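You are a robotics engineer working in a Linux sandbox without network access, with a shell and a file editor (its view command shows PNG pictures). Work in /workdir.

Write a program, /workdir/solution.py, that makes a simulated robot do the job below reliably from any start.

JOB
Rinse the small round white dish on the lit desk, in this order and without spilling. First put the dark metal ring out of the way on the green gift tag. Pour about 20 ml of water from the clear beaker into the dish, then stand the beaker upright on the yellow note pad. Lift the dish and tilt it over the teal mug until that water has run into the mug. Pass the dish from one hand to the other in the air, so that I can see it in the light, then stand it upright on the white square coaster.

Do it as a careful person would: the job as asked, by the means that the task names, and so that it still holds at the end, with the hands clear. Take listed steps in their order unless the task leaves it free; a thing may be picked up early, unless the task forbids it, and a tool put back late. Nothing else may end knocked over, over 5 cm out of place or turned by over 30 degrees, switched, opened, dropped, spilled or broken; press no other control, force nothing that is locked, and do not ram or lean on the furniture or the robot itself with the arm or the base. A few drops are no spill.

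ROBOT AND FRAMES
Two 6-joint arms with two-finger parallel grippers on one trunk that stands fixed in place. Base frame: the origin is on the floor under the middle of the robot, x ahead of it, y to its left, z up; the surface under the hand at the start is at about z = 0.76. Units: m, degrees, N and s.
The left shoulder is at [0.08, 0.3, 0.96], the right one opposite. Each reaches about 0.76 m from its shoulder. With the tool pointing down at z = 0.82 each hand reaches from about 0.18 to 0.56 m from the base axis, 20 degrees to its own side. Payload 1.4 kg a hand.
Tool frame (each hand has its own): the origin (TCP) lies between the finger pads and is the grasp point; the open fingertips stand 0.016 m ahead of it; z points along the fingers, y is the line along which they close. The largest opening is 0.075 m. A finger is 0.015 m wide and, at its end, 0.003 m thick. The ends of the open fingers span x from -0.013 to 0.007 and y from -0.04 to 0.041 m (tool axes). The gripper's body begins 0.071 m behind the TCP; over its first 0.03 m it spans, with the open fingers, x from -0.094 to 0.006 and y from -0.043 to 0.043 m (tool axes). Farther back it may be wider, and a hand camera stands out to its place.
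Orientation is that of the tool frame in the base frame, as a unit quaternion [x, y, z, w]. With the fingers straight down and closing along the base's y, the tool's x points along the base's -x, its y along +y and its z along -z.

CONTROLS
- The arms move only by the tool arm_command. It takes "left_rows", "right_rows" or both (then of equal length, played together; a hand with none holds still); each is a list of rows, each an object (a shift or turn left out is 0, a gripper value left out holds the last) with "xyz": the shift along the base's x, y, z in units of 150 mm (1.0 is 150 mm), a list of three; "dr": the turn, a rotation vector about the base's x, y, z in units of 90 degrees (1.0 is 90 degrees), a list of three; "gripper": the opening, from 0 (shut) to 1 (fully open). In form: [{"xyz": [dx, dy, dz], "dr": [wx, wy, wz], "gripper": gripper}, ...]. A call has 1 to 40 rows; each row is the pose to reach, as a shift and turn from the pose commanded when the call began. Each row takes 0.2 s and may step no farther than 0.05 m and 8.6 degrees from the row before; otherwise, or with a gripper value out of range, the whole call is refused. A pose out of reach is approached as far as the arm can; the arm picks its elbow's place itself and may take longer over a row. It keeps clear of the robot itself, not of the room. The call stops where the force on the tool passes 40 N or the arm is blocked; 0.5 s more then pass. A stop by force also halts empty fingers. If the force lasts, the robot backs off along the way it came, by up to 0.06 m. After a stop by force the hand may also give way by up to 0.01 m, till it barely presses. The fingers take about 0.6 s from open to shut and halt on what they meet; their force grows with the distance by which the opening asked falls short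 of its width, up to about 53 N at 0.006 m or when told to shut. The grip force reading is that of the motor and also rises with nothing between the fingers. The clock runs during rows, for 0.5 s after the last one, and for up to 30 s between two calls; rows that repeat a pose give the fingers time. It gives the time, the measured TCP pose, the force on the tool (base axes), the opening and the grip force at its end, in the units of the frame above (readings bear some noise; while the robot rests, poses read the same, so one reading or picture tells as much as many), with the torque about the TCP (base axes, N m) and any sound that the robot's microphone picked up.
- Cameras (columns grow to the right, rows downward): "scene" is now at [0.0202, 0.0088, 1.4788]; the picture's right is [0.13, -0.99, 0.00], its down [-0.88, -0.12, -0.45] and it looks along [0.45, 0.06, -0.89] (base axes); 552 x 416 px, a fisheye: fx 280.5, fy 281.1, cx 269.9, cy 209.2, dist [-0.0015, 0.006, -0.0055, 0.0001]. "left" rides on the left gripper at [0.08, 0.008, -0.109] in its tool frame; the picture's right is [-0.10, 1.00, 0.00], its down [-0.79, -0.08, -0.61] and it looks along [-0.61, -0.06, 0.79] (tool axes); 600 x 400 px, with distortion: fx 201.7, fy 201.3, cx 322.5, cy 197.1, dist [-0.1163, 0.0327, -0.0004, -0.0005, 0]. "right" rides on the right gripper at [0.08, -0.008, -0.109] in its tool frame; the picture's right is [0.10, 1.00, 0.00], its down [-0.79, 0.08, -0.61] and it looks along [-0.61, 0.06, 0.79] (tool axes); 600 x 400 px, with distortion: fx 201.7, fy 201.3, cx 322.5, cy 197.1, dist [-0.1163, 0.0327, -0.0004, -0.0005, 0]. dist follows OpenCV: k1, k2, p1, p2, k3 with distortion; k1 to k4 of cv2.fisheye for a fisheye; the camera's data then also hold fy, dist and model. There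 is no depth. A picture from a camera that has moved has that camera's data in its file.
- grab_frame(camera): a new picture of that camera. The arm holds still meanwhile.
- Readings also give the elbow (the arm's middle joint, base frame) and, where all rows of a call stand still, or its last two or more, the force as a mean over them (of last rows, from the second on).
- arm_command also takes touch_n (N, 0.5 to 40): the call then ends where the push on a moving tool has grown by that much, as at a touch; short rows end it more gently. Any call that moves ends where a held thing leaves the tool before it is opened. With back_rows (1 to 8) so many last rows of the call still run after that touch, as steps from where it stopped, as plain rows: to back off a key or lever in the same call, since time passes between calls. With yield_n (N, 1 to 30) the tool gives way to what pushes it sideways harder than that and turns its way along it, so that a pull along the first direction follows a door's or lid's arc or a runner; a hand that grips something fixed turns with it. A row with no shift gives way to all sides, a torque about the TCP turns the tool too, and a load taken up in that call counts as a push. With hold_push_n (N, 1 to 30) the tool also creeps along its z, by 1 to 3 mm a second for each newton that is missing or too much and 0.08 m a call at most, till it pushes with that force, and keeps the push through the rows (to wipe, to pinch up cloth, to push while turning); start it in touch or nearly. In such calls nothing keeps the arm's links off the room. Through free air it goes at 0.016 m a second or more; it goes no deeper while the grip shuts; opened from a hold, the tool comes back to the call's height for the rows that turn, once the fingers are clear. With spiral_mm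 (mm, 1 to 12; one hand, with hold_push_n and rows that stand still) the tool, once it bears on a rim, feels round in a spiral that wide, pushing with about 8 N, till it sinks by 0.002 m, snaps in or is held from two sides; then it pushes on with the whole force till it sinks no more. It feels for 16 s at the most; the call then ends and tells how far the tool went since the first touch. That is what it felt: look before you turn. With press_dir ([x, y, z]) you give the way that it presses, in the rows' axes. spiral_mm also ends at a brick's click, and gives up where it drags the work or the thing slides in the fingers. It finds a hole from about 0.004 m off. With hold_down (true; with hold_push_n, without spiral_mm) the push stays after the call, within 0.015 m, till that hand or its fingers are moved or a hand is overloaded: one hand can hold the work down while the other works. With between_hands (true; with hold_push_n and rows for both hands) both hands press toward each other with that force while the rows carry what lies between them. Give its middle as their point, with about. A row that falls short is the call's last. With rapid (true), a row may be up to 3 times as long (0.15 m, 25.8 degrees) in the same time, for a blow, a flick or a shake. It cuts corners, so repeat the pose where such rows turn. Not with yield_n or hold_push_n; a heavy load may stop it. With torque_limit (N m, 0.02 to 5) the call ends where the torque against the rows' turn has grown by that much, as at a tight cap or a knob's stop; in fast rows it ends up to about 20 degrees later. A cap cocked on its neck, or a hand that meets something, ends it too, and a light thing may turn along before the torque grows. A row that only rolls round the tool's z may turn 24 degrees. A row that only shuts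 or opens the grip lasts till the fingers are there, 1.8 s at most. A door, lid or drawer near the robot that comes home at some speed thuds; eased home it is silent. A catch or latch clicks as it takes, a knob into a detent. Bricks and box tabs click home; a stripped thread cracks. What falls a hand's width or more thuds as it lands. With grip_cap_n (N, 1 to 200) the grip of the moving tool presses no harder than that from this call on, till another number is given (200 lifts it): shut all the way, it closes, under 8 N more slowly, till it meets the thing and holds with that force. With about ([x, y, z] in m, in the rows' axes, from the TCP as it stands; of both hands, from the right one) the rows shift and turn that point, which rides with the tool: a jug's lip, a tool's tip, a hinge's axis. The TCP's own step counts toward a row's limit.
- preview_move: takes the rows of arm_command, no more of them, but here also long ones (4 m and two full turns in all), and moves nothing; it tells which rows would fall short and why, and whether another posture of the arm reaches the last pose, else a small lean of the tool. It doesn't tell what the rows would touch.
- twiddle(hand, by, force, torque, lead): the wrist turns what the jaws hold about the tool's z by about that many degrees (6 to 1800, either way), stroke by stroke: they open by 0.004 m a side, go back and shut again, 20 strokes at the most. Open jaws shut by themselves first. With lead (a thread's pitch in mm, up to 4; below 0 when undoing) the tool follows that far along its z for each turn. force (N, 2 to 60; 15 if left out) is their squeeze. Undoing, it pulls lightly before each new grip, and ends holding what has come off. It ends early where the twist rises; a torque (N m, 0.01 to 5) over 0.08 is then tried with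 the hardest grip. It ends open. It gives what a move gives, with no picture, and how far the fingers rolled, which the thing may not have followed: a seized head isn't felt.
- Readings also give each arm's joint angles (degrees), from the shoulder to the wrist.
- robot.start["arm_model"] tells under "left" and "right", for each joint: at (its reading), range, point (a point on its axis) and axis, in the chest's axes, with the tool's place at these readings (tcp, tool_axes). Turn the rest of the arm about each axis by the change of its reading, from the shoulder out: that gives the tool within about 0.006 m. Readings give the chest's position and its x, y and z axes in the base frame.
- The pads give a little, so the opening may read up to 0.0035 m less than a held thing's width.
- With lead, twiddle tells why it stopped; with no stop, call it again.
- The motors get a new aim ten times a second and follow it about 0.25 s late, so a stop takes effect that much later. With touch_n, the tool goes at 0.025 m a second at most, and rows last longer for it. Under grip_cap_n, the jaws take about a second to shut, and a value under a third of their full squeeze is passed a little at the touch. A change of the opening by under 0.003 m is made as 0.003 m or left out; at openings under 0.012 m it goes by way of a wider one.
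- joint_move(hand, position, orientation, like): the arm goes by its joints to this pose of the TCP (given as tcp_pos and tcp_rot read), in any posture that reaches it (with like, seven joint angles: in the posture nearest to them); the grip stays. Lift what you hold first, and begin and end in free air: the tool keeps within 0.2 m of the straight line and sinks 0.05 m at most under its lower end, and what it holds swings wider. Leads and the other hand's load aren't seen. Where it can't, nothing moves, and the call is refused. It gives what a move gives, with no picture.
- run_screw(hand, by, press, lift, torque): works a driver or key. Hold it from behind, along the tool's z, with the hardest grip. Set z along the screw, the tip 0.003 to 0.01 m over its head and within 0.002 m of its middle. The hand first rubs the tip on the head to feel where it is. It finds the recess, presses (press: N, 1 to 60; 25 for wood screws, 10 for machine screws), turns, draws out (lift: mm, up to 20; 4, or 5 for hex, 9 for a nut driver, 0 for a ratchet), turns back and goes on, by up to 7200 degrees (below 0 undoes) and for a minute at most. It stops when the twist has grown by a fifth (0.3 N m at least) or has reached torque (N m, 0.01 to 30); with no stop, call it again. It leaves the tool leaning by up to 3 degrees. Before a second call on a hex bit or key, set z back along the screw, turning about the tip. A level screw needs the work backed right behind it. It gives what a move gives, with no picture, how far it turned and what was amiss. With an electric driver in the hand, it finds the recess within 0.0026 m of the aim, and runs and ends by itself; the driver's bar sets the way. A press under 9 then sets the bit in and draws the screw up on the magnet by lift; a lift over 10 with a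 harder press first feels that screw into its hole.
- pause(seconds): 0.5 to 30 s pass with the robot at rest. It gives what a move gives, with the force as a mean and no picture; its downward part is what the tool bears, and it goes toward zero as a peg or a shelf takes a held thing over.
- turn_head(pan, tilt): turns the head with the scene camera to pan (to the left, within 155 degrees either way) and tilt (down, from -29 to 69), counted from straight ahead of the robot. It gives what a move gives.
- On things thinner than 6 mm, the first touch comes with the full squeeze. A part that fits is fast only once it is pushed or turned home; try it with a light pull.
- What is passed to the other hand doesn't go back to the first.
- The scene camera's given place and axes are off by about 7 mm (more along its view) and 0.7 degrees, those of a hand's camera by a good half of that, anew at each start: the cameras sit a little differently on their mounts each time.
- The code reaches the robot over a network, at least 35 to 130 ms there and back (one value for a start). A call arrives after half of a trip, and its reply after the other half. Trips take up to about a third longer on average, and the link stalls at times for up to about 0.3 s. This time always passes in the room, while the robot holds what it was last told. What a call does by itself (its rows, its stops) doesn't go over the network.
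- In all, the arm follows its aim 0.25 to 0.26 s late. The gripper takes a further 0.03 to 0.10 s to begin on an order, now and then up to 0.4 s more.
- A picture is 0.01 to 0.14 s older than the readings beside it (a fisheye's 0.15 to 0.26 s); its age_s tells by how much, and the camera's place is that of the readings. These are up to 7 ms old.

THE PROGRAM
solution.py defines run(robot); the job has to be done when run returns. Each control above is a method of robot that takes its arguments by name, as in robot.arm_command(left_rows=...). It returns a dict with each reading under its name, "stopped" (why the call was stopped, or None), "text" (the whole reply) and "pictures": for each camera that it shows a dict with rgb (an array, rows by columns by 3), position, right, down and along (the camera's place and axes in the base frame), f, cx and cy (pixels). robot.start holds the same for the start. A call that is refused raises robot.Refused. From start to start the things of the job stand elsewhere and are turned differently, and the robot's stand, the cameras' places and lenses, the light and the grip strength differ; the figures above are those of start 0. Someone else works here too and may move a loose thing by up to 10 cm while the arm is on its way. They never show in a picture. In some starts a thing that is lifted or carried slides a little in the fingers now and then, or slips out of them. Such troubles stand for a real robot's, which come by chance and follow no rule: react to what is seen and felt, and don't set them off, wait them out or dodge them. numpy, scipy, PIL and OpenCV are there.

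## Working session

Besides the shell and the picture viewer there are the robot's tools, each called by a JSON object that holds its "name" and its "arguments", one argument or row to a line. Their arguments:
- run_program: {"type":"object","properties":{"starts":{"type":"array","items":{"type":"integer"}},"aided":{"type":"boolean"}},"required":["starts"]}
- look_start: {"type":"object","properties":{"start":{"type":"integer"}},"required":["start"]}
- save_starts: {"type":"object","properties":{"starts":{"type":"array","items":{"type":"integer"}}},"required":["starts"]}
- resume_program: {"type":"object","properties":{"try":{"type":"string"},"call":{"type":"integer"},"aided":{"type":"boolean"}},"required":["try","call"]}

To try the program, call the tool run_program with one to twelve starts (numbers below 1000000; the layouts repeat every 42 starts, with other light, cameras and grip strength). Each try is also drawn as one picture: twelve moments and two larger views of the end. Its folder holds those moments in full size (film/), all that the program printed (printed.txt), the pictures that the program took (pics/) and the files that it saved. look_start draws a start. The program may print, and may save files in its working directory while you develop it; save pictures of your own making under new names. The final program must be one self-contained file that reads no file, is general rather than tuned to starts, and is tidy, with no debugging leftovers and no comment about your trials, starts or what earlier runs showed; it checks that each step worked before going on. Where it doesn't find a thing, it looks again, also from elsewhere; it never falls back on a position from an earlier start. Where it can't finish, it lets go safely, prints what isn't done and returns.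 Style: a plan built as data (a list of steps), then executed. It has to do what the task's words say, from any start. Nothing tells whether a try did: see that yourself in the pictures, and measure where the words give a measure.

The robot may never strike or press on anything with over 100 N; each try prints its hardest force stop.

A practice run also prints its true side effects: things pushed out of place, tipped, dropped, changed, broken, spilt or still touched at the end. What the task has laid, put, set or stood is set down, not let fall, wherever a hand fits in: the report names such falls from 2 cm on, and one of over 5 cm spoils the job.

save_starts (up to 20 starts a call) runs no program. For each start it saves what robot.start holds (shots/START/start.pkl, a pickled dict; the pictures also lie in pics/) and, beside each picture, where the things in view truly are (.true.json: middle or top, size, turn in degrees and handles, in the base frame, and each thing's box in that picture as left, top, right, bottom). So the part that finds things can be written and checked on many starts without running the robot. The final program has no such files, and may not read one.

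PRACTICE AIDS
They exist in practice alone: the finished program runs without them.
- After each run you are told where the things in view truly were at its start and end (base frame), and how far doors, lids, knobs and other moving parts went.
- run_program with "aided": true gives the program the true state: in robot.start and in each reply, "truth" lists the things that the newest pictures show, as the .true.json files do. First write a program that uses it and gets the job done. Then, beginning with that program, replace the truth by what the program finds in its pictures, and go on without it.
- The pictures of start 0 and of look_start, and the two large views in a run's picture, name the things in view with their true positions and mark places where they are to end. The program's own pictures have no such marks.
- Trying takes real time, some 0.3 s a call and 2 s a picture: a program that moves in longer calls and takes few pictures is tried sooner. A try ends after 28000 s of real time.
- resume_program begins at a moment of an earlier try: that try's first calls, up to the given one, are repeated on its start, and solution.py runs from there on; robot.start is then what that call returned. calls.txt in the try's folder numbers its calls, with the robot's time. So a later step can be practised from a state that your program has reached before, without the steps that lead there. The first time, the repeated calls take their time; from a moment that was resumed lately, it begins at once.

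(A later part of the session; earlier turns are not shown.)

```bash
cd /workdir && ls && cat build.sh && cat src/p1_geometry.py && cat src/p2_view.py
```

```text
__pycache__
build.sh
cal.pkl
cam.py
core.py
dev.py
dv.py
fingerba.py
kin.py
lay.py
manh.py
mont.py
ov.py
pics
runs
shots
solution.py
src
start0
t1.py
t2.py
t3.py
t4.py
v
#!/bin/bash
cd /workdir; cat src/p*.py > core.py
import itertools

import cv2
import numpy as np
from scipy.spatial.transform import Rotation

# ----------------------------------------------------------------------------
# Geometry. Lengths are in m, angles in degrees, poses are 4 x 4 matrices.
# ----------------------------------------------------------------------------

EX, EY, UP = np.eye(3)


def vec(*values):
    return np.array(values, float)


def unit(v):
    return v / np.maximum(np.linalg.norm(v, axis=-1, keepdims=True), 1e-12)


def turn(rotvec):
    return Rotation.from_rotvec(rotvec, degrees=True).as_matrix()


def rotvec_of(R):
    return Rotation.from_matrix(R).as_rotvec(degrees=True)


def heading_vec(heading):
    return vec(np.cos(np.radians(heading)), np.sin(np.radians(heading)), 0)


def heading_of(v):
    return float(np.degrees(np.arctan2(v[1], v[0])))


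def angle_between(a, b):
    return float(np.degrees(np.arccos(np.clip(unit(a) @ unit(b), -1, 1))))


def pose(p=(0, 0, 0), R=np.eye(3)):
    T = np.eye(4)
    T[:3, :3], T[:3, 3] = R, p
    return T


def inverse(T):
    return pose(-T[:3, :3].T @ T[:3, 3], T[:3, :3].T)


def carry(T, points):
    return np.asarray(points, float) @ T[:3, :3].T + T[:3, 3]


def shifted(T, shift):
    return pose(T[:3, 3] + shift, T[:3, :3])


def turned_about(T, point, rotvec):
    R = turn(rotvec)
    return pose(point + R @ (T[:3, 3] - point), R @ T[:3, :3])


def tool_axes(heading, pitch, roll=0.0):
    """Fingers along `heading`, `pitch` below level; at roll 0 the camera hangs underneath."""
    return turn(UP * heading) @ turn(EY * (90 + pitch)) @ turn(UP * roll)


def between(A, B, share):
    R = turn(share * rotvec_of(B[:3, :3] @ A[:3, :3].T)) @ A[:3, :3]
    return pose(A[:3, 3] + share * (B[:3, 3] - A[:3, 3]), R)


def difference(A, B):
    """Shift and turn that lead from pose A to pose B."""
    return B[:3, 3] - A[:3, 3], rotvec_of(B[:3, :3] @ A[:3, :3].T)


def circle(radius, z, angles):
    angles = np.asarray(angles, float)
    return np.stack([radius * np.cos(angles), radius * np.sin(angles), np.full(angles.shape, z)], -1)


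def grid(*axes):
    return np.stack(np.meshgrid(*axes, indexing="ij"), -1).reshape(-1, len(axes))


def span(half, step):
    n = int(round(half / step))
    return np.arange(-n, n + 1) * step


# ----------------------------------------------------------------------------
# Pictures and the fitting of outlines
# ----------------------------------------------------------------------------

SHADES = {  # weights of log red, green and blue that make a thing stand out against wood
    "white": (0.0, 0.0, 1.0),
    "pale": (-1.0, 0.0, 1.0),
    "yellow": (0.0, 1.2, -0.2),
    "green": (-1.0, 1.0, 0.0),
    "dark": (-1.0, 0.0, 0.0),
}


class View:
    """A picture with its lens and the best known pose of its camera."""

    def __init__(self, picture):
        self.rgb = np.ascontiguousarray(picture["rgb"][:, :, :3])
        self.focal = vec(picture["f"], picture.get("fy", picture["f"]))
        self.middle = vec(picture["cx"], picture["cy"])
        self.dist = np.asarray(picture["dist"], float)
        self.fisheye = picture["model"] == "fisheye"
        axes = np.array([picture["right"], picture["down"], picture["along"]], float).T
        self.pose = pose(picture["position"], Rotation.from_matrix(axes).as_matrix())
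        self.log = np.log(self.rgb.astype(np.float32) + 12)
        self.clear = np.zeros(self.rgb.shape[:2], np.uint8)
        self.clear[3:-3, 3:-3] = 1
        self._shades = {}

    @property
    def eye(self):
        return self.pose[:3, 3]

    def lens(self, q):
        """Pixels of points that are given in the camera's axes."""
        d = self.dist
        if self.fisheye:
            r = np.hypot(q[..., 0], q[..., 1]) + 1e-12
            theta = np.arctan2(r, q[..., 2])
            t = theta ** 2
            xy = q[..., :2] * (theta * (1 + t * (d[0] + t * (d[1] + t * (d[2] + t * d[3])))) / r)[..., None]
        else:
            depth = np.maximum(q[..., 2], 0.25 * np.linalg.norm(q, axis=-1) + 1e-9)
            a, b = q[..., 0] / depth, q[..., 1] / depth
            t = a * a + b * b
            k = 1 + t * (d[0] + t * (d[1] + t * d[4]))
            xy = np.stack([a * k + 2 * d[2] * a * b + d[3] * (t + 2 * a * a),
                           b * k + 2 * d[3] * a * b + d[2] * (t + 2 * b * b)], -1)
        return self.middle + self.focal * xy

    def pixels(self, points):
        return self.lens((np.asarray(points, float) - self.eye) @ self.pose[:3, :3])

    def shade(self, name):
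        if name not in self._shades:
            self._shades[name] = cv2.GaussianBlur(self.log @ np.float32(SHADES[name]), (0, 0), 0.6)
        return self._shades[name]

    @staticmethod
    def sample(image, uv):
        flat = np.float32(np.clip(uv, -1e4, 1e4)).reshape(-1, 2)
        padded = np.resize(flat, (-(-len(flat) // 1024), 1024, 2))
        values = cv2.remap(image, padded, None, cv2.INTER_LINEAR, borderMode=cv2.BORDER_REPLICATE)
        return values.reshape((-1,) + image.shape[2:])[:len(flat)].reshape(uv.shape[:-1] + image.shape[2:])

    def visible(self, uv):
        return self.sample(self.clear, uv) > 0

    def hide(self, points, margin=3):
        """Marks the hull of these points as covered."""
        hull = cv2.convexHull(np.int32(np.clip(self.pixels(points), -2000, 2000)))
        cv2.fillConvexPoly(self.clear, hull, 0)
        cv2.polylines(self.clear, [hull], True, 0, 2 * margin + 1)

    def straight_edges(self):
        """For each straight edge: the normal of its plane of sight (camera axes) and its length."""
        size, f = vec(860, 580), self.focal[0]
        rays = np.c_[(grid(np.arange(size[1]), np.arange(size[0]))[:, ::-1] - size / 2) / f, np.ones(int(size.prod()))]
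        uv = self.lens(rays).reshape(int(size[1]), int(size[0]), 2).astype(np.float32)
        grey = np.uint8(255 * np.sqrt(cv2.cvtColor(self.rgb, cv2.COLOR_RGB2GRAY) / 255.0))
        flat = cv2.remap(grey, uv, None, cv2.INTER_CUBIC, borderMode=cv2.BORDER_REPLICATE)
        found = cv2.createLineSegmentDetector().detect(flat)[0]
        ends = np.zeros((0, 2, 2)) if found is None else found.reshape(-1, 2, 2).astype(float)
        rays = np.concatenate([(ends - size / 2) / f, np.ones((len(ends), 2, 1))], -1)
        normals = np.cross(unit(rays[:, 0]), unit(rays[:, 1]))
        lengths = np.linalg.norm(normals, axis=1) * f
        keep = lengths > 12
        if keep.any():
            keep &= self.visible(self.lens(rays.mean(1)))
        return unit(normals[keep]), lengths[keep]

    def room_turn(self, doubt):
        """The turn that makes the furniture's edges run along the base's axes, and how sure it is."""
        normals, lengths = self.straight_edges()
        if len(lengths) < 8:
            return np.eye(3), np.eye(3) * doubt ** 2
        normals = normals @ self.pose[:3, :3].T
        noise = np.hypot(np.radians(0.25), 0.25 / lengths)
        tries = grid(*[span(min(2.5 * doubt, 10), 2.0)] * 3)
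        misses = np.abs(np.einsum("kij,nj->kni", turn(tries), normals)).min(2)
        votes = np.exp(-0.5 * (misses / np.radians(1.2)) ** 2) @ lengths
        best = None
        for start in tries[np.argsort(-votes)[:8]]:
            R = turn(start)
            for width in (3, 2, 1.5, 1, 1, 1, 1):
                n = normals @ R.T
                axis = np.abs(n).argmin(1)
                miss = n[np.arange(len(n)), axis]
                J = np.radians(np.cross(n, np.eye(3)[axis]))
                weight = 1 / (noise * (1 + (miss / (width * noise)) ** 2)) ** 2
                H = (J.T * weight) @ J + np.eye(3) / doubt ** 2
                R = turn(-np.linalg.solve(H, (J.T * weight) @ miss + rotvec_of(R) / doubt ** 2)) @ R
            support = (lengths / (1 + (miss / noise) ** 2)).sum() - 10 * np.sum((rotvec_of(R) / doubt) ** 2)
            if best is None or support > best[0]:
                best = support, R, np.linalg.inv(H)
        return best[1:]


class Outline:
    """Points on the edges of a thing, with the edges' direction and a point on their inner side."""

    def __init__(self, points, tangents, inner, shade, contrast):
        self.points, self.tangents = np.asarray(points, float), unit(np.asarray(tangents, float))
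        self.inner = np.broadcast_to(inner, self.points.shape)
        self.shade, self.contrast = shade, contrast

    @classmethod
    def polyline(cls, corners, inner, shade, contrast, step=0.004):
        points, tangents = [], []
        for a, b in zip(corners[:-1], corners[1:]):
            n = max(int(round(np.linalg.norm(b - a) / step)), 1)
            points += [a + (b - a) * (i + 0.5) / n for i in range(n)]
            tangents += [b - a] * n
        return cls(points, tangents, inner, shade, contrast)

    @classmethod
    def arc(cls, radius, z, angles, inner, shade, contrast):
        return cls(circle(radius, z, angles), circle(1, 0, np.asarray(angles) + np.pi / 2), inner, shade, contrast)

    def drawn(self, view, T):
        """Pixels and outward normals with the thing at pose T."""
        uv = view.pixels(carry(T, self.points))
        along = unit(view.pixels(carry(T, self.points + 5e-4 * self.tangents)) - uv)
        normals = np.stack([along[:, 1], -along[:, 0]], -1)
        outward = ((uv - view.pixels(carry(T, self.inner))) * normals).sum(1)
        return uv, normals * np.where(outward < 0, -1, 1)[:, None]


def edge_support(view, outline, uv, normals, width):
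    """From 0 to 1: how clearly the shade falls off outward at these pixels."""
    image = view.shade(outline.shade)
    fall = view.sample(image, uv - width * normals) - view.sample(image, uv + width * normals)
    return np.clip(fall / outline.contrast, -0.3, 1.0), view.visible(uv)


def search_outline(view, outlines, T, shifts, width=2.0):
    """Scores each of the shifts (base axes) of a thing that is near pose T."""
    total, count, whole = 0.0, 0.0, 0
    for outline in outlines:
        normals = outline.drawn(view, T)[1]
        uv = view.pixels(carry(T, outline.points) + shifts[:, None])
        support, seen = edge_support(view, outline, uv, normals, width)
        total, count, whole = total + (support * seen).sum(1), count + seen.sum(1), whole + len(normals)
    return total / (count + 0.2 * (whole - count) + 1)


def edge_offsets(view, outline, uv, normals, reach):
    """How far along each normal the nearest fitting edge lies, and a weight for each."""
    steps = span(reach + 1.5, 0.5)
    along = normals[:, ::-1] * vec(1, -1)
    places = uv[:, None] + steps[None, :, None] * normals[:, None]
    image = view.shade(outline.shade)
    profile = sum(view.sample(image, places + s * along[:, None]) for s in (-1, 0, 1)) / 3
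    fall = profile[:, :-4] - profile[:, 4:]
    steps = steps[2:-2]
    peak = (fall[:, 1:-1] >= fall[:, :-2]) & (fall[:, 1:-1] > fall[:, 2:])
    merit = np.where(peak, np.minimum(fall[:, 1:-1], 2 * outline.contrast), 0) * np.exp(-0.5 * (steps[1:-1] / reach) ** 2)
    k, rows = merit.argmax(1) + 1, np.arange(len(uv))
    before, top, after = fall[rows, k - 1], fall[rows, k], fall[rows, k + 1]
    offset = steps[k] + np.clip(0.25 * (after - before) / np.maximum(2 * top - before - after, 1e-6), -0.5, 0.5)
    weight = np.clip(top / (0.6 * outline.contrast), 0, 1) ** 2 * (merit.max(1) > 0)
    return offset, weight * view.visible(uv + offset[:, None] * normals)


def fit_outline(views, outlines_for, T, doubt, reaches=(4, 3, 2, 1.5, 1.5)):
    """Refines a thing's pose. `doubt` holds the prior's spread in shift and turn (base axes).

    Gives the pose and the share of the visible outline that lies on a fitting edge.
    """
    doubt = np.maximum(np.asarray(doubt, float), 1e-7)
    nudges = np.diag([2e-4] * 3 + [0.2] * 3)
    prior = T

    def moved(by):
        return pose(T[:3, 3] + by[:3], turn(by[3:]) @ T[:3, :3])

    for reach in reaches:
        rows, offsets, weights, seen = [], [], [], 0
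        for view in views:
            for outline in outlines_for(carry(inverse(T), view.eye)):
                uv, normals = outline.drawn(view, T)
                offset, weight = edge_offsets(view, outline, uv, normals, reach)
                rows.append(np.stack([((view.pixels(carry(moved(n), outline.points)) - uv) * normals).sum(1) / n.sum()
                                      for n in nudges], 1))
                offsets.append(offset)
                weights.append(weight)
                seen += view.visible(uv).sum()
        J, offset, weight = np.vstack(rows), np.concatenate(offsets), np.concatenate(weights)
        away, step = np.concatenate(difference(prior, T)), np.zeros(6)
        for _ in range(4):
            w = weight / (1 + ((offset - J @ step) / (0.4 * reach)) ** 2) / 0.8 ** 2
            step = np.linalg.solve((J.T * w) @ J + np.diag(doubt ** -2), (J.T * w) @ offset - away / doubt ** 2)
        T = moved(step)
    return T, float((weight * (np.abs(offset - J @ step) < 1.0)).sum() / max(seen, 0.25 * len(offset)))
```

```bash
cd /workdir && cat src/p3_things.py && cat src/p4_arm.py
```

```text
# ----------------------------------------------------------------------------
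# The things of the job. A thing's frame lies in the middle of its foot, z up.
# ----------------------------------------------------------------------------

DESK_Z = 0.76
ROUND = {  # foot radius, top radius, height
    "dish": (0.0230, 0.0415, 0.027),
    "ring": (0.0172, 0.0172, 0.018),
    "beaker": (0.0305, 0.0345, 0.110),
    "mug": (0.0385, 0.0392, 0.095),
}
FLAT = {  # width, length, thickness
    "tag": (0.055, 0.100, 0.001),
    "pad": (0.076, 0.076, 0.012),
    "coaster": (0.095, 0.095, 0.004),
}
LOOKS = {  # the shade that shows the thing, and its usual step at the thing's edge
    "dish": ("white", 0.45), "ring": ("dark", 0.5), "beaker": ("pale", 0.22), "mug": ("green", 0.35),
    "tag": ("green", 0.4), "pad": ("yellow", 0.3), "coaster": ("white", 0.45),
}
RING_SEAT = 0.004
FULL_TURN = np.linspace(0, 2 * np.pi, 48, endpoint=False)


def flat_corners(name):
    width, length, thickness = FLAT[name]
    return np.array([[x * width / 2, y * length / 2, thickness] for x, y in ((1, 1), (-1, 1), (-1, -1), (1, -1))])


def solid_points(name):
    """Points whose hull is the thing."""
    if name in FLAT:
        return np.vstack([flat_corners(name), flat_corners(name) * vec(1, 1, 0)])
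    foot, top, height = ROUND[name]
    return np.vstack([circle(foot, 0, FULL_TURN[::3]), circle(top, height, FULL_TURN[::3])])


def outlines_of(name, eye):
    """The edges of a thing that show from `eye` (in the thing's frame)."""
    look = LOOKS[name]
    if name in FLAT:
        corners = flat_corners(name)
        return [Outline.polyline(corners[[0, 1, 2, 3, 0]], corners.mean(0), *look, step=0.006)]
    foot, top, height = ROUND[name]
    if name == "dish":
        return [Outline.arc(top, height, FULL_TURN, UP * height, *look)]
    facing = np.arctan2(eye[1], eye[0])
    radius_at_eye = foot + (top - foot) * eye[2] / height
    half = np.arccos(np.clip(radius_at_eye / np.hypot(eye[0], eye[1]), -0.98, 0.98))
    sweep = np.linspace(-0.9, 0.9, 15)
    near, far = facing + half * sweep, facing + np.pi + (np.pi - half) * sweep
    middle = UP * height / 2
    edges = [Outline.polyline(np.array([circle(foot, 0, a), circle(top, height, a)]), middle, *look, step=height / 14 if height > 0.05 else 0.005)
             for a in (facing - half, facing + half)]
    edges.append(Outline.arc(foot, 0, near if eye[2] > 0 else far, middle, *look))
    if name == "mug":
        edges.append(Outline.arc(top, height, far if eye[2] > height else near, middle, "pale", 0.4))
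    else:
        edges.append(Outline.arc(top, height, far if eye[2] > height else near, middle, *look))
    return edges


# ----------------------------------------------------------------------------
# The hands as their own cameras see them (tool axes; the right hand mirrors the left)
# ----------------------------------------------------------------------------

HANDS = ("left", "right")
MIRROR = {"left": 1, "right": -1}
WIDEST = 0.075
FINGER_Z = vec(0.014, 0.003, -0.009, -0.022, -0.037, -0.050, -0.058)
FINGERS = {  # side: thickness at FINGER_Z, x of the back at the root, set-off of the inner edge at both ends
    1: (vec(0.0025, 0.0044, 0.0060, 0.0106, 0.0166, 0.0212, 0.0212), 0.0072, vec(0.0001, 0.0018)),
    -1: (vec(0.0032, 0.0056, 0.0082, 0.0144, 0.0215, 0.0278, 0.0282), 0.0020, vec(0.0007, 0.0023)),
}


def finger_edges(hand, gap):
    """For each finger its side, its outer edge and its inner edge."""
    for side, (thickness, root_x, set_off) in FINGERS.items():
        side *= MIRROR[hand]
        outer = np.c_[np.interp(FINGER_Z, (-0.058, 0.016), (root_x, 0.0052)), side * (gap / 2 + thickness), FINGER_Z]
        inner = np.c_[(-0.011, -0.048), side * (gap / 2 + set_off), (0.014, -0.03)]
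        yield side, outer, inner


def finger_outlines(hand, gap):
    outlines = []
    for side, outer, inner in finger_edges(hand, gap):
        face = side * gap / 2
        outlines += [Outline.polyline(outer, vec(-0.01, face, -0.04), "dark", 0.3, step=0.003),
                     Outline.polyline(inner, vec(0, face + side * 0.01, -0.03), "dark", 0.3, step=0.003),
                     Outline([[0.0052, face + side * 0.0012, 0.016]] * 4, [EY] * 4, EY * face, "dark", 0.3)]
    return outlines


def hide_hand(view, T, hand, gap, margin=3):
    """Covers the gripper, whose tool frame is at T, in a view."""
    for side, outer, inner in finger_edges(hand, gap):
        root = [[x, side * (gap / 2 + t), -0.066] for x in (0.004, -0.085) for t in (0, 0.027)]
        view.hide(carry(T, np.vstack([outer[:3], inner, [[0.005, side * gap / 2, 0.016]]])), margin)
        view.hide(carry(T, np.vstack([outer[2:], inner[1:], root])), margin)
    view.hide(carry(T, grid((0.003, -0.09), (-0.048, 0.048), (-0.066, -0.095))), margin)
    view.hide(carry(T, grid((0.007, -0.01), MIRROR[hand] * (gap / 2 + vec(-0.039, 0.02)), (-0.063, -0.07))), margin)
    view.hide(carry(T, grid((-0.015, -0.07), (-0.03, 0.03), (-0.095, -0.15))), margin)


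# ----------------------------------------------------------------------------
# The arms and what they must keep clear of
# ----------------------------------------------------------------------------

UPPER_ARM, FOREARM, WRIST_LINK, FOREARM_BEND = 0.264, 0.2522, 0.074, 13.76
WRIST_IN_TOOL = vec(-0.044, 0, -0.1663)
JOINT_LOW, JOINT_HIGH = vec(-80, -60, 22, -88, 2, -118), vec(100, 118, 175, 88, 178, 118)

PLATE = (vec(-0.15, -0.43, 0.85), vec(0.137, 0.43, 0.895))
FURNITURE = {  # boxes, from the front right corner of the desk
    "desk": ((0.0, 0.0, 0.0), (0.55, 1.7, DESK_Z)),
    "knobs": ((-0.04, 0.0, 0.0), (0.0, 1.7, 0.70)),
    "side wall": ((0.205, 0.003, DESK_Z), (0.55, 0.035, 1.3)),
    "switch": ((0.225, 0.03, 0.85), (0.26, 0.05, 0.885)),
    "back wall": ((0.51, -1.0, 0.0), (0.7, 1.7, 2.0)),
    "hutch": ((0.205, 0.0, 1.21), (0.55, 1.7, 2.0)),
    "printer": ((0.255, 0.39, DESK_Z), (0.49, 0.725, 0.912)),
    "tray": ((0.043, 0.438, DESK_Z), (0.26, 0.678, 0.787)),
    "sheet": ((0.16, 0.49, 0.8), (0.26, 0.625, 0.87)),
    "screen": ((0.1, 0.85, DESK_Z), (0.55, 1.7, 1.21)),
    "side table": ((-0.3, -1.2, 0.0), (0.55, -0.1, 0.765)),
    "office things": ((0.0, -1.2, DESK_Z), (0.55, -0.28, 0.86)),
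    "files": ((-0.3, -1.2, DESK_Z), (0.55, -0.55, 1.05)),
}


def shoulder(hand):
    return vec(0.06, 0.3 * MIRROR[hand], 0.96)


def arm_frames(hand, q):
    """Tool poses, and points and axes of the six joints, for rows of joint angles."""
    q, side = np.atleast_2d(q), -MIRROR[hand]
    yaw = turn(np.outer(side * q[:, 0], UP))

    def pitched(angle):
        return yaw @ turn(np.outer(angle, EY))

    link = pitched(q[:, 1] + q[:, 2] + q[:, 3])
    R = link @ turn(np.outer(side * (q[:, 4] - 90), EX)) @ turn(np.outer(side * q[:, 5], UP))
    upper = shoulder(hand) + 0.02 * yaw[:, :, 0]
    elbow = upper + UPPER_ARM * pitched(q[:, 1])[:, :, 2]
    lower = elbow + FOREARM * pitched(q[:, 1] + q[:, 2] - FOREARM_BEND)[:, :, 2]
    wrist = lower + WRIST_LINK * link[:, :, 2]
    T = np.tile(np.eye(4), (len(q), 1, 1))
    T[:, :3, :3], T[:, :3, 3] = R, wrist - R @ WRIST_IN_TOOL
    points = np.stack([upper - 0.02 * yaw[:, :, 0], upper, elbow, lower, wrist, wrist], 1)
    axes = np.stack([side * yaw[:, :, 2]] + [yaw[:, :, 1]] * 3 + [side * link[:, :, 0], side * R[:, :, 2]], 1)
    return T, points, axes


def joints_for(hand, poses):
    """Joint angles for tool poses, and the degrees left to the nearest limit (below 0: out of reach)."""
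    poses, side = np.asarray(poses).reshape(-1, 4, 4), -MIRROR[hand]
    R = poses[:, :3, :3]
    wrist = poses[:, :3, 3] + R @ WRIST_IN_TOOL - shoulder(hand)
    yaw = np.degrees(np.arctan2(wrist[:, 1], wrist[:, 0]))
    M = turn(np.outer(-yaw, UP)) @ R
    swing = -np.degrees(np.arcsin(np.clip(M[:, 1, 2], -1, 1)))
    pitch = np.arctan2(M[:, 0, 2], M[:, 2, 2]) % (2 * np.pi)
    roll = np.degrees(np.arctan2(M[:, 1, 0], M[:, 1, 1]))
    out = np.hypot(wrist[:, 0], wrist[:, 1]) - 0.02 - WRIST_LINK * np.sin(pitch)
    high = wrist[:, 2] - WRIST_LINK * np.cos(pitch)
    cosine = (out ** 2 + high ** 2 - UPPER_ARM ** 2 - FOREARM ** 2) / (2 * UPPER_ARM * FOREARM)
    bend = np.arccos(np.clip(cosine, -1, 1))
    lift = np.degrees(np.arctan2(out, high) - np.arctan2(FOREARM * np.sin(bend), UPPER_ARM + FOREARM * np.cos(bend)))
    elbow = np.degrees(bend) + FOREARM_BEND
    q = np.c_[side * yaw, lift, elbow, np.degrees(pitch) - lift - elbow, 90 + side * swing, side * roll]
    slack = np.minimum(q - JOINT_LOW, JOINT_HIGH - q).min(1) - 200 * np.maximum(np.abs(cosine) - 1, 0)
    return q, slack


def hand_balls(hand, gap):
    """Balls (x, y, z, radius; tool axes) that fill the hand. The fingers' come first."""
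    finger = [(0.001, 0.002, 0.012, 0.005), (-0.009, 0.002, 0.011, 0.005), (0.0, 0.004, -0.008, 0.006),
              (-0.024, 0.004, -0.007, 0.006), (-0.004, 0.009, -0.033, 0.011), (-0.024, 0.009, -0.033, 0.011),
              (-0.044, 0.008, -0.033, 0.009), (-0.008, 0.014, -0.056, 0.015), (-0.04, 0.014, -0.056, 0.015),
              (-0.072, 0.012, -0.056, 0.013)]
    balls = [(x, side * (gap / 2 + y), z, r) for x, y, z, r in finger for side in (1, -1)]
    balls += [(x, y, -0.086, 0.018) for x in (-0.01, -0.044, -0.078) for y in (-0.031, 0, 0.031)]
    balls += [(-0.044, 0, -0.115, 0.035), (-0.044, 0, -0.145, 0.035)]
    balls += [(x, 0, -0.133, 0.013) for x in (0.005, 0.035, 0.06)] + [(0.087, 0.008 * MIRROR[hand], -0.118, 0.021)]
    return np.array(balls)


FINGER_BALLS, TIP_BALLS = 20, 8


def load_balls(name, in_tool):
    foot, top, height = ROUND[name]
    rings = [circle(foot + (top - foot) * s - 0.002, 0.002 + s * (height - 0.004), FULL_TURN[::4])
             for s in np.linspace(0, 1, 2 + int(height / 0.035))]
    points = carry(in_tool, np.vstack(rings))
    return np.c_[points, np.full(len(points), 0.003)]


def arm_balls(hand, q, in_tool):
    """Middles (rows, balls, 3) and radii of the balls that fill an arm, starting with `in_tool`."""
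    T, points, axes = arm_frames(hand, q)
    upper, elbow, lower, wrist = (points[:, i] for i in (1, 2, 3, 4))
    links = [(wrist, 0.038), (wrist + MIRROR[hand] * 0.04 * axes[:, 4], 0.036), (lower, 0.045), (elbow, 0.062)]
    links += [(elbow + (lower - elbow) * s, 0.045) for s in (0.3, 0.55, 0.78)]
    links += [(upper + (elbow - upper) * s, 0.042) for s in (0.5, 0.75)]
    middles = np.einsum("kij,nj->kni", T[:, :3, :3], in_tool[:, :3]) + T[:, None, :3, 3]
    return (np.concatenate([middles, np.stack([m for m, _ in links], 1)], 1),
            np.r_[in_tool[:, 3], [r for _, r in links]])


def box_distance(points, low, high):
    beyond = np.maximum(low - points, points - high)
    return np.linalg.norm(np.maximum(beyond, 0), axis=-1) + np.minimum(beyond.max(-1), 0)


def can_distance(points, foot, radius, height):
    local = points - foot
    beyond = np.stack([np.hypot(local[..., 0], local[..., 1]) - radius, np.abs(local[..., 2] - height / 2) - height / 2], -1)
    return np.linalg.norm(np.maximum(beyond, 0), axis=-1) + np.minimum(beyond.max(-1), 0)


class Room:
    """Where the furniture and the things stand, and where each arm is."""

    def __init__(self):
        self.corner = None
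        self.things = {}
        self.handle = None
        self.arms = {}

    def place(self, name):
        return self.things[name][:3, 3].copy()

    def supposing(self, **changes):
        """A copy with some things elsewhere (None: lifted off the desk)."""
        other = Room()
        other.corner, other.handle, other.arms = self.corner, self.handle, dict(self.arms)
        other.things = {name: T for name, T in {**self.things, **changes}.items() if T is not None}
        return other

    def clearance(self, hand, q, gap, load=None, target=(), low=False, partner=False):
        """Least distance from the arm and its load to anything else, for rows of joint angles.

        Fingers and load may touch the `target` things; with `low`, fingertips and load may come
        near the desk top; with `partner`, near the other hand.
        """
        balls = hand_balls(hand, gap)
        index = np.arange(len(balls))
        working, lowest = index < FINGER_BALLS, index < TIP_BALLS
        if load is not None:
            carried = load_balls(*load)
            balls = np.vstack([balls, carried])
            working, lowest = (np.r_[flags, np.ones(len(carried), bool)] for flags in (working, lowest))
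        middles, radii = arm_balls(hand, q, balls)
        working, lowest = (np.r_[flags, np.zeros(len(radii) - len(flags), bool)] for flags in (working, lowest))
        distance = box_distance(middles, *PLATE)
        for name, (near, far) in FURNITURE.items():
            d = box_distance(middles, self.corner + near, self.corner + far)
            distance = np.minimum(distance, d + (lowest * 0.03 if low and name == "desk" else 0))
        for name, T in self.things.items():
            if name in ROUND:
                d = can_distance(middles, T[:3, 3], *ROUND[name][1:])
            elif name == "pad":
                d = box_distance(carry(inverse(T), middles), flat_corners(name)[2] * vec(1, 1, 0), flat_corners(name)[0])
            else:
                continue
            if name == "mug":
                d = np.minimum(d, self.handle_distance(middles))
            distance = np.minimum(distance, np.where(working & (name in target), 1.0, d))
        for other, (other_middles, other_radii) in self.arms.items():
            if other != hand:
                squares = (middles ** 2).sum(-1)[..., None] + (other_middles ** 2).sum(-1) - 2 * middles @ other_middles.T
                d = (np.sqrt(np.maximum(squares, 0)) - other_radii).min(-1)
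                distance = np.minimum(distance, d + (0.005 if partner else -0.01))
        return (distance - radii).min(1)

    def handle_distance(self, points):
        foot = self.place("mug") + 0.02 * UP
        if self.handle is None:
            return can_distance(points, foot, 0.078, 0.068)
        return np.minimum(*[can_distance(points, foot + r * heading_vec(self.handle), 0.014, 0.068) for r in (0.048, 0.066)])


def leg_poses(hand, A, B, level):
    """Poses from A to B: on a straight line if `level`, else as the joints turn evenly."""
    shift, rotation = difference(A, B)
    if level:
        n = int(max(np.linalg.norm(shift) / 0.012, np.linalg.norm(rotation) / 4)) + 1
        shares = np.arange(1, n + 1) / n
        T = np.tile(np.eye(4), (n, 1, 1))
        T[:, :3, :3], T[:, :3, 3] = turn(np.outer(shares, rotation)) @ A[:3, :3], A[:3, 3] + np.outer(shares, shift)
        return T
    qa, qb = joints_for(hand, [A, B])[0]
    n = int(max(np.linalg.norm(shift) / 0.012, np.abs(qb - qa).max() / 3)) + 1
    return arm_frames(hand, qa + np.outer(np.arange(1, n + 1) / n, qb - qa))[0]


def find_path(room, hand, start, goal, gap, load=None, level=False, wanted=0.03, **near):
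    """The best of several ways from start to goal, and the least room that it leaves."""
    rng = np.random.default_rng(0)
    at_ends = room.clearance(hand, joints_for(hand, [start, goal])[0], gap, load, **near)

    def judged(stops):
        stops = [start] + stops + [goal]
        if len(stops) > 2 and joints_for(hand, stops[1:-1])[1].min() < 3:
            return None
        path = np.concatenate([leg_poses(hand, a, b, level) for a, b in zip(stops, stops[1:])])
        q, slack = joints_for(hand, path)
        if slack.min() < min(0.0, joints_for(hand, [start, goal])[1].min()) - 1 or np.abs(np.diff(q, axis=0)).max(initial=0) > 25:
            return None
        steps = np.linalg.norm(np.diff(np.vstack([start[None, :3, 3], path[:, :3, 3]]), axis=0), axis=1)
        gone = np.cumsum(steps)
        needed = np.minimum(wanted, np.minimum(at_ends[0] + 0.25 * gone, at_ends[1] + 0.25 * (gone[-1] - gone)))
        free = room.clearance(hand, q, gap, load, **near)
        lack = max((needed - free).max() - 0.002, 0)
        return 40 * lack + gone[-1] + 0.002 * len(path), lack, path, free.min()

    def drawn_in(T, back, rise):
        inward = unit((shoulder(hand) - T[:3, 3]) * vec(1, 1, 0))
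        return shifted(T, back * inward + rise * UP)

    ways = [[]]
    for back, rise in itertools.product((0.0, 0.05, 0.11), (0.04, 0.08, 0.13)):
        a, b = drawn_in(start, back, rise), drawn_in(goal, back, rise)
        ways += [[a], [b], [a, b], [drawn_in(between(start, goal, 0.5), back, rise)]]
    best = judged([])
    for attempt in range(5):
        if best is not None and best[1] == 0:
            break
        found = [f for f in map(judged, ways) if f is not None] + ([best] if best else [])
        best = min(found, key=lambda f: f[0], default=None)
        ways = [[shifted(drawn_in(T, rng.uniform(0, 0.2), rng.uniform(0, 0.2)), rng.normal(0, 0.03, 3))
                 for T in ([start, goal] if i % 3 else [start, between(start, goal, 0.5), goal])] for i in range(40)]
    return (None, -1.0) if best is None else best[2:]
```

```bash
cd /workdir && cat dv.py dev.py lay.py solution.py t4.py && ls runs shots | head -80
```

```text
from core import *
import core, pickle, glob, json
from mont import mont
from lay import start, truth
np.set_printoptions(precision=4,suppress=True,linewidth=200)
NAMES={'ring':'napkin ring','dish':'pin dish','beaker':'water beaker','mug':'mug','tag':'gift tag','pad':'note pad','coaster':'blank coaster'}
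def tpose(t): return pose([t['centre'][0],t['centre'][1],t['foot_top_z'][0]],turn(UP*t['yaw']))
def nominal_mount(h):
    s=1 if h=='left' else -1
    A=np.array([[-.0975*s,.9952,0],[0,0,0],[-.609,-.0597*s,.791]]); A[1]=np.cross(A[2],A[0])
    return pose([.08,.008*s,-.1091],Rotation.from_matrix(A.T).as_matrix())
def calib(pics,h,gap=.075):
    vs=[View(p) for p in pics]
    for v in vs: v.pose=nominal_mount(h)
    o=finger_outlines(h,gap); G=grid(*[span(.012,.0015)]*3); sc=sum(search_outline(v,o,np.eye(4),G) for v in vs)
    T,q=fit_outline(vs,lambda e:o,pose(G[sc.argmax()]),[.004]*3+[.3]*3); return inverse(T)@nominal_mount(h),q
def show(v,items,s=2,crop=None,gamma=False,mask=False):
    im=v.rgb[:,:,::-1].copy()
    if gamma: im=np.uint8(np.sqrt(im/255)*255)
    if mask: im[v.clear==0]=im[v.clear==0]*[.6,.6,.6]+[70,0,0]
    x0,y0=0,0
    if crop is not None: x0,y0,w,h=[int(c) for c in crop]; x0=min(max(x0,0),im.shape[1]-w); y0=min(max(y0,0),im.shape[0]-h); im=im[y0:y0+h,x0:x0+w]
    b=cv2.resize(im,None,fx=s,fy=s,interpolation=cv2.INTER_CUBIC)
    for it in items:
        n,T=it[:2]; col=it[2] if len(it)>2 else (255,0,255)
        for o in (outlines_of(n,carry(inverse(T),v.eye)) if isinstance(n,str) else n):
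            for u in o.drawn(v,T)[0]: cv2.circle(b,tuple(np.int32(np.clip(((u-[x0,y0])+.5)*s*8,-1e5,1e5))),8,col,-1,cv2.LINE_AA,3)
    return b
def save(ims,cols,labels=None): cv2.imwrite('/workdir/v/m.png',mont(ims,cols,1,labels))
def load(run,n): return pickle.load(open(glob.glob('/workdir/runs/%03d_*/s%02d_*.pkl'%(run,n))[0],'rb'))
import numpy as np, pickle, cv2
from kin import *
np.set_printoptions(precision=4,suppress=True,linewidth=200)
def rv(R): return Rot.from_matrix(R).as_rotvec(degrees=True)
def rm(v): return Rot.from_rotvec(v,degrees=True).as_matrix()
class Dev:
    def __init__(s,robot,fresh=True):
        s.r=robot; s.last=robot.start; s.n=0; s.log=open('log.txt','w'); s.truth={}
        s.cmd={h:s.pose(h) for h in SIDE}
        s.note(robot.start)
    def note(s,r):
        for t in r.get('truth') or []: s.truth[t['name']]=t
    def p(s,*a): print(*a,file=s.log,flush=True)
    def pose(s,h): return np.array(s.last[h+'_tcp_pos']),Rot.from_quat(s.last[h+'_tcp_rot']).as_matrix()
    def go(s,speed=0.03,turn=6,grip=None,hold=0,**kw):
        goals={h:kw.pop(h) for h in SIDE if h in kw}
        n=1
        for h,(p,R) in goals.items():
            n=max(n,np.linalg.norm(p-s.cmd[h][0])/speed*1.5,np.linalg.norm(rv(R@s.cmd[h][1].T))/turn*1.4)
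        n=int(np.ceil(n)); u=np.arange(1,n+1)/n; u=0.8*(3*u*u-2*u**3)+0.2*u; u=np.r_[u,[1]*hold]
        done=0
        for c in range(0,len(u),40):
            rows={}
            for h,(p,R) in goals.items():
                dp=p-s.cmd[h][0]; dr=rv(R@s.cmd[h][1].T)
                rows[h+'_rows']=[dict(xyz=list(dp*(t-done)/0.15),dr=list(dr*(t-done)/90),**({} if grip is None else {'gripper':grip})) for t in u[c:c+40]]
            s.last=s.r.arm_command(**rows,**kw); done=u[c:c+40][-1]
            if s.last['stopped']: break
        for h,g in goals.items():
            m=s.pose(h); s.cmd[h]=m if s.last['stopped'] else g
            s.p('go',h,'t',s.last['clock'],'to',g[0],'err mm',(m[0]-g[0])*1000,'deg',rv(m[1]@g[1].T).round(1),'F',s.last[h+'_force'],'gap',s.last[h+'_finger_gap'],s.last[h+'_finger_force'],s.last['stopped'],s.last.get('sound',''))
    def grip(s,h,g,**kw):
        s.last=s.r.arm_command(**{h+'_rows':[{'gripper':g}]*2},**kw); s.p('grip',h,g,s.last[h+'_finger_gap'],s.last[h+'_finger_force'],s.pose(h)[0],s.last['stopped'])
    def shot(s,c,tag=''):
        r=s.r.grab_frame(camera=c); s.note(r); p=r['pictures'][c]; s.n+=1
        name='s%02d_%s_%s'%(s.n,c,tag)
        pickle.dump(dict(pic=p,truth=dict(s.truth),seen=r.get('truth'),read={k:v for k,v in s.last.items() if k not in('pictures','text','truth')}),open(name+'.pkl','wb'))
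        cv2.imwrite(name+'.png',p['rgb'][:,:,::-1]); return p
    def at(s,n): return np.array(s.truth[n]['centre'])
import pickle, json, numpy as np
def truth(i):
    T={}
    for c in ['scene','left','right']:
        for t in json.load(open(f'/workdir/shots/{i}/pics/000_{c}.true.json'))['things']: T[t['name']]=t
    return T
def start(i): return pickle.load(open(f'/workdir/shots/{i}/start.pkl','rb'))
if __name__=='__main__':
  names=['printer','napkin ring','pin dish','water beaker','mug','note pad','gift tag','blank coaster']
  print(names)
  for i in range(30):
    T=truth(i)
    print('%2d'%i,' | '.join('%.3f %+.3f %+4d'%(T[n]['centre'][0],T[n]['centre'][1],T[n]['yaw']) if n in T else '---' for n in names))
  print({n:set(tuple(truth(i)[n]['size']) for i in range(30) if n in truth(i)) for n in names})
import sys; sys.path.insert(0,'/workdir')
from dev import Dev
import dev
from core import *
def run(robot):
    d=Dev(robot); robot.turn_head(pan=0,tilt=55)
    room=Room(); D=d.at('pin dish'); room.corner=vec(D[0]-.073,D[1]-.228,0); rng=np.random.default_rng(int(D[0]*1000+D[1]*100+d.at('mug')[0]*1e4))
    def upd():
        for n,t in(('dish','pin dish'),('beaker','water beaker'),('mug','mug')): room.things[n]=pose([*d.at(t)[:2],.76])
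        for h in HANDS:
            m,r=arm_balls(h,joints_for(h,pose(*d.cmd[h]))[0],hand_balls(h,.075)); room.arms[h]=(m[0],r)
    def move(h,G):
        upd(); S=pose(*d.cmd[h]); path,free=find_path(room,h,S,G,.075,wanted=.04)
        if path is None or free<.02: d.p('no path',free); return False
        path=list(path); keep=[]; last=S
        for i,T in enumerate(path):
            nxt=path[min(i+1,len(path)-1)]; s,r=difference(last,nxt)
            if i==len(path)-1 or np.linalg.norm(s)>.035 or np.linalg.norm(r)>7.5 or i>len(path)-4:
                if np.linalg.norm(difference(last,T)[1])>8.4: keep.append(between(last,T,.5))
                keep.append(T); last=T
        keep+=[G]
        for c in range(0,len(keep),40):
            rows=[dict(xyz=list(difference(S,T)[0]/.15),dr=list(difference(S,T)[1]/90)) for T in keep[c:c+40]]
            d.last=robot.arm_command(**{h+'_rows':rows}); S=keep[c:c+40][-1]
        d.cmd[h]=(G[:3,3],G[:3,:3]); m=d.pose(h); d.last['cmd']=G
        d.p(h,'err',((m[0]-G[:3,3])*1000).round(1),rotvec_of(m[1]@G[:3,:3].T).round(1),d.last['stopped'],[k for k in d.last if 'short' in k]); return True
    park={h:pose([.27,.36*MIRROR[h],.97],tool_axes(0,55)) for h in HANDS}
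    for h in HANDS: move(h,park[h])
    d.shot('scene')
    for h in HANDS:
        n=0
        for t in range(3000):
            upd(); aim=room.place('dish')+vec(0,0,.02)
            R=tool_axes(-35*MIRROR[h]+rng.uniform(-50,50),rng.uniform(15,85),rng.choice([0,0,rng.uniform(-115,115),90,-90]))
            u=rng.uniform(-.7,.7); w=rng.uniform(-.7,-.15); ray=unit(vec(-.609,0,.791)+u*EY+w*vec(-.79,0,-.61))
            eye=aim-R@ray*rng.uniform(.16,.27)
            if eye[2]<.86: continue
            G=pose(eye-R@vec(.08,0,-.109),R); q,sl=joints_for(h,G)
            if sl[0]<5 or room.clearance(h,q,.075)[0]<.04: continue
            if move(h,G): d.shot(h); n+=1
            if n>=22: break
        move(h,park[h])
from dv import *
D=pickle.load(open('cal.pkl','rb'))
def design(h,q):
    T,P,A=[a[0] for a in arm_frames(h,q)]; tcp=T[:3,3]
    masses=[(P[2],.6,1),((P[2]+P[3])/2,.3,2),(P[3],.45,2),(P[4],.5,3),(carry(T,[-.044,0,-.1]),.7,5),(carry(T,[.08,0,-.12]),.06,5)]
    tau=np.array([sum(np.cross(m-P[j],-9.81*w*UP)@A[j] for m,w,k in masses if k>=j) for j in range(6)])
    Mo=sum(np.cross(m-P[0],-9.81*w*UP) for m,w,k in masses)
    col=lambda a,p:np.r_[np.radians(np.cross(a,tcp-p)),a]
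    J=np.array([col(A[j],P[j]) for j in range(6)]).T
    B=np.array([col(a,P[0]) for a in np.eye(3)]).T
    return dict(off=J,comp=J*tau,sign=J*np.tanh(tau/np.array([1,1,1,.1,.1,.03])),baser=B[:,:2],baset=np.eye(6)[:,:3],flex=(B@Mo)[:,None],
      toolr=np.vstack([np.zeros((3,3)),T[:3,:3]]),toolt=np.vstack([T[:3,:3],np.zeros((3,3))]),gain=J*(q-vec(40,30,100,20,90,0))/57),tau
PR=dict(off=1,comp=np.array([.01,.2,.3,1,1,2]),sign=.5,baser=1,baset=.004,flex=.2,toolr=.3,toolt=.001,gain=.7)
N=np.r_[[.001]*3,[.25]*3]
groups={}
for d in D:
    if d['fit']>.85: groups.setdefault((d['run'][-2:],d['h']),[]).append(d)
for keys in (['off'],['off','comp'],['off','baser'],['off','baser','baset'],['off','comp','baser','baset'],['off','comp','flex','baset'],['off','comp','baser','baset','toolr','toolt'],['off','comp','sign','baser','baset','toolr','toolt'],['off','comp','sign','gain','baser','baset','toolr','toolt']):
    R=[];X=[]
    for g,ds in groups.items():
        A=[np.hstack([design(d['h'],d['q'])[0][k]*PR[k] for k in keys])/N[:,None] for d in ds]; y=[np.concatenate(difference(d['read'],d['true']))/N for d in ds]
        for i in range(len(ds)):
            a=np.vstack(A[:i]+A[i+1:]); b=np.concatenate(y[:i]+y[i+1:]); x=np.linalg.solve(a.T@a+np.eye(a.shape[1]),a.T@b); R.append((y[i]-A[i]@x)*N)
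        pr=np.concatenate([np.ones(design('left',ds[0]['q'])[0][k].shape[1])*PR[k]*(1000 if k in('baset','toolt') else 1) for k in keys]); X.append(x*pr)
    R=np.array(R); print(keys,'rms',(R.std(0)*[1e3,1e3,1e3,1,1,1]).round(2))
    if keys in(['off','baser','baset'],['off','comp','sign','baser','baset','toolr','toolt']):
        for g,x in zip(groups,X): print('  ',g,' '.join('%5.2f'%v for v in x))
print(design('left',D[0]['q'])[1])
runs:
003_start0
004_start0
005_start13
005_start4
005_start8

shots:
0
1
10
11
12
13
14
15
16
17
18
19
2
20
21
22
23
24
25
26
27
28
29
3
4
5
6
7
8
9
```

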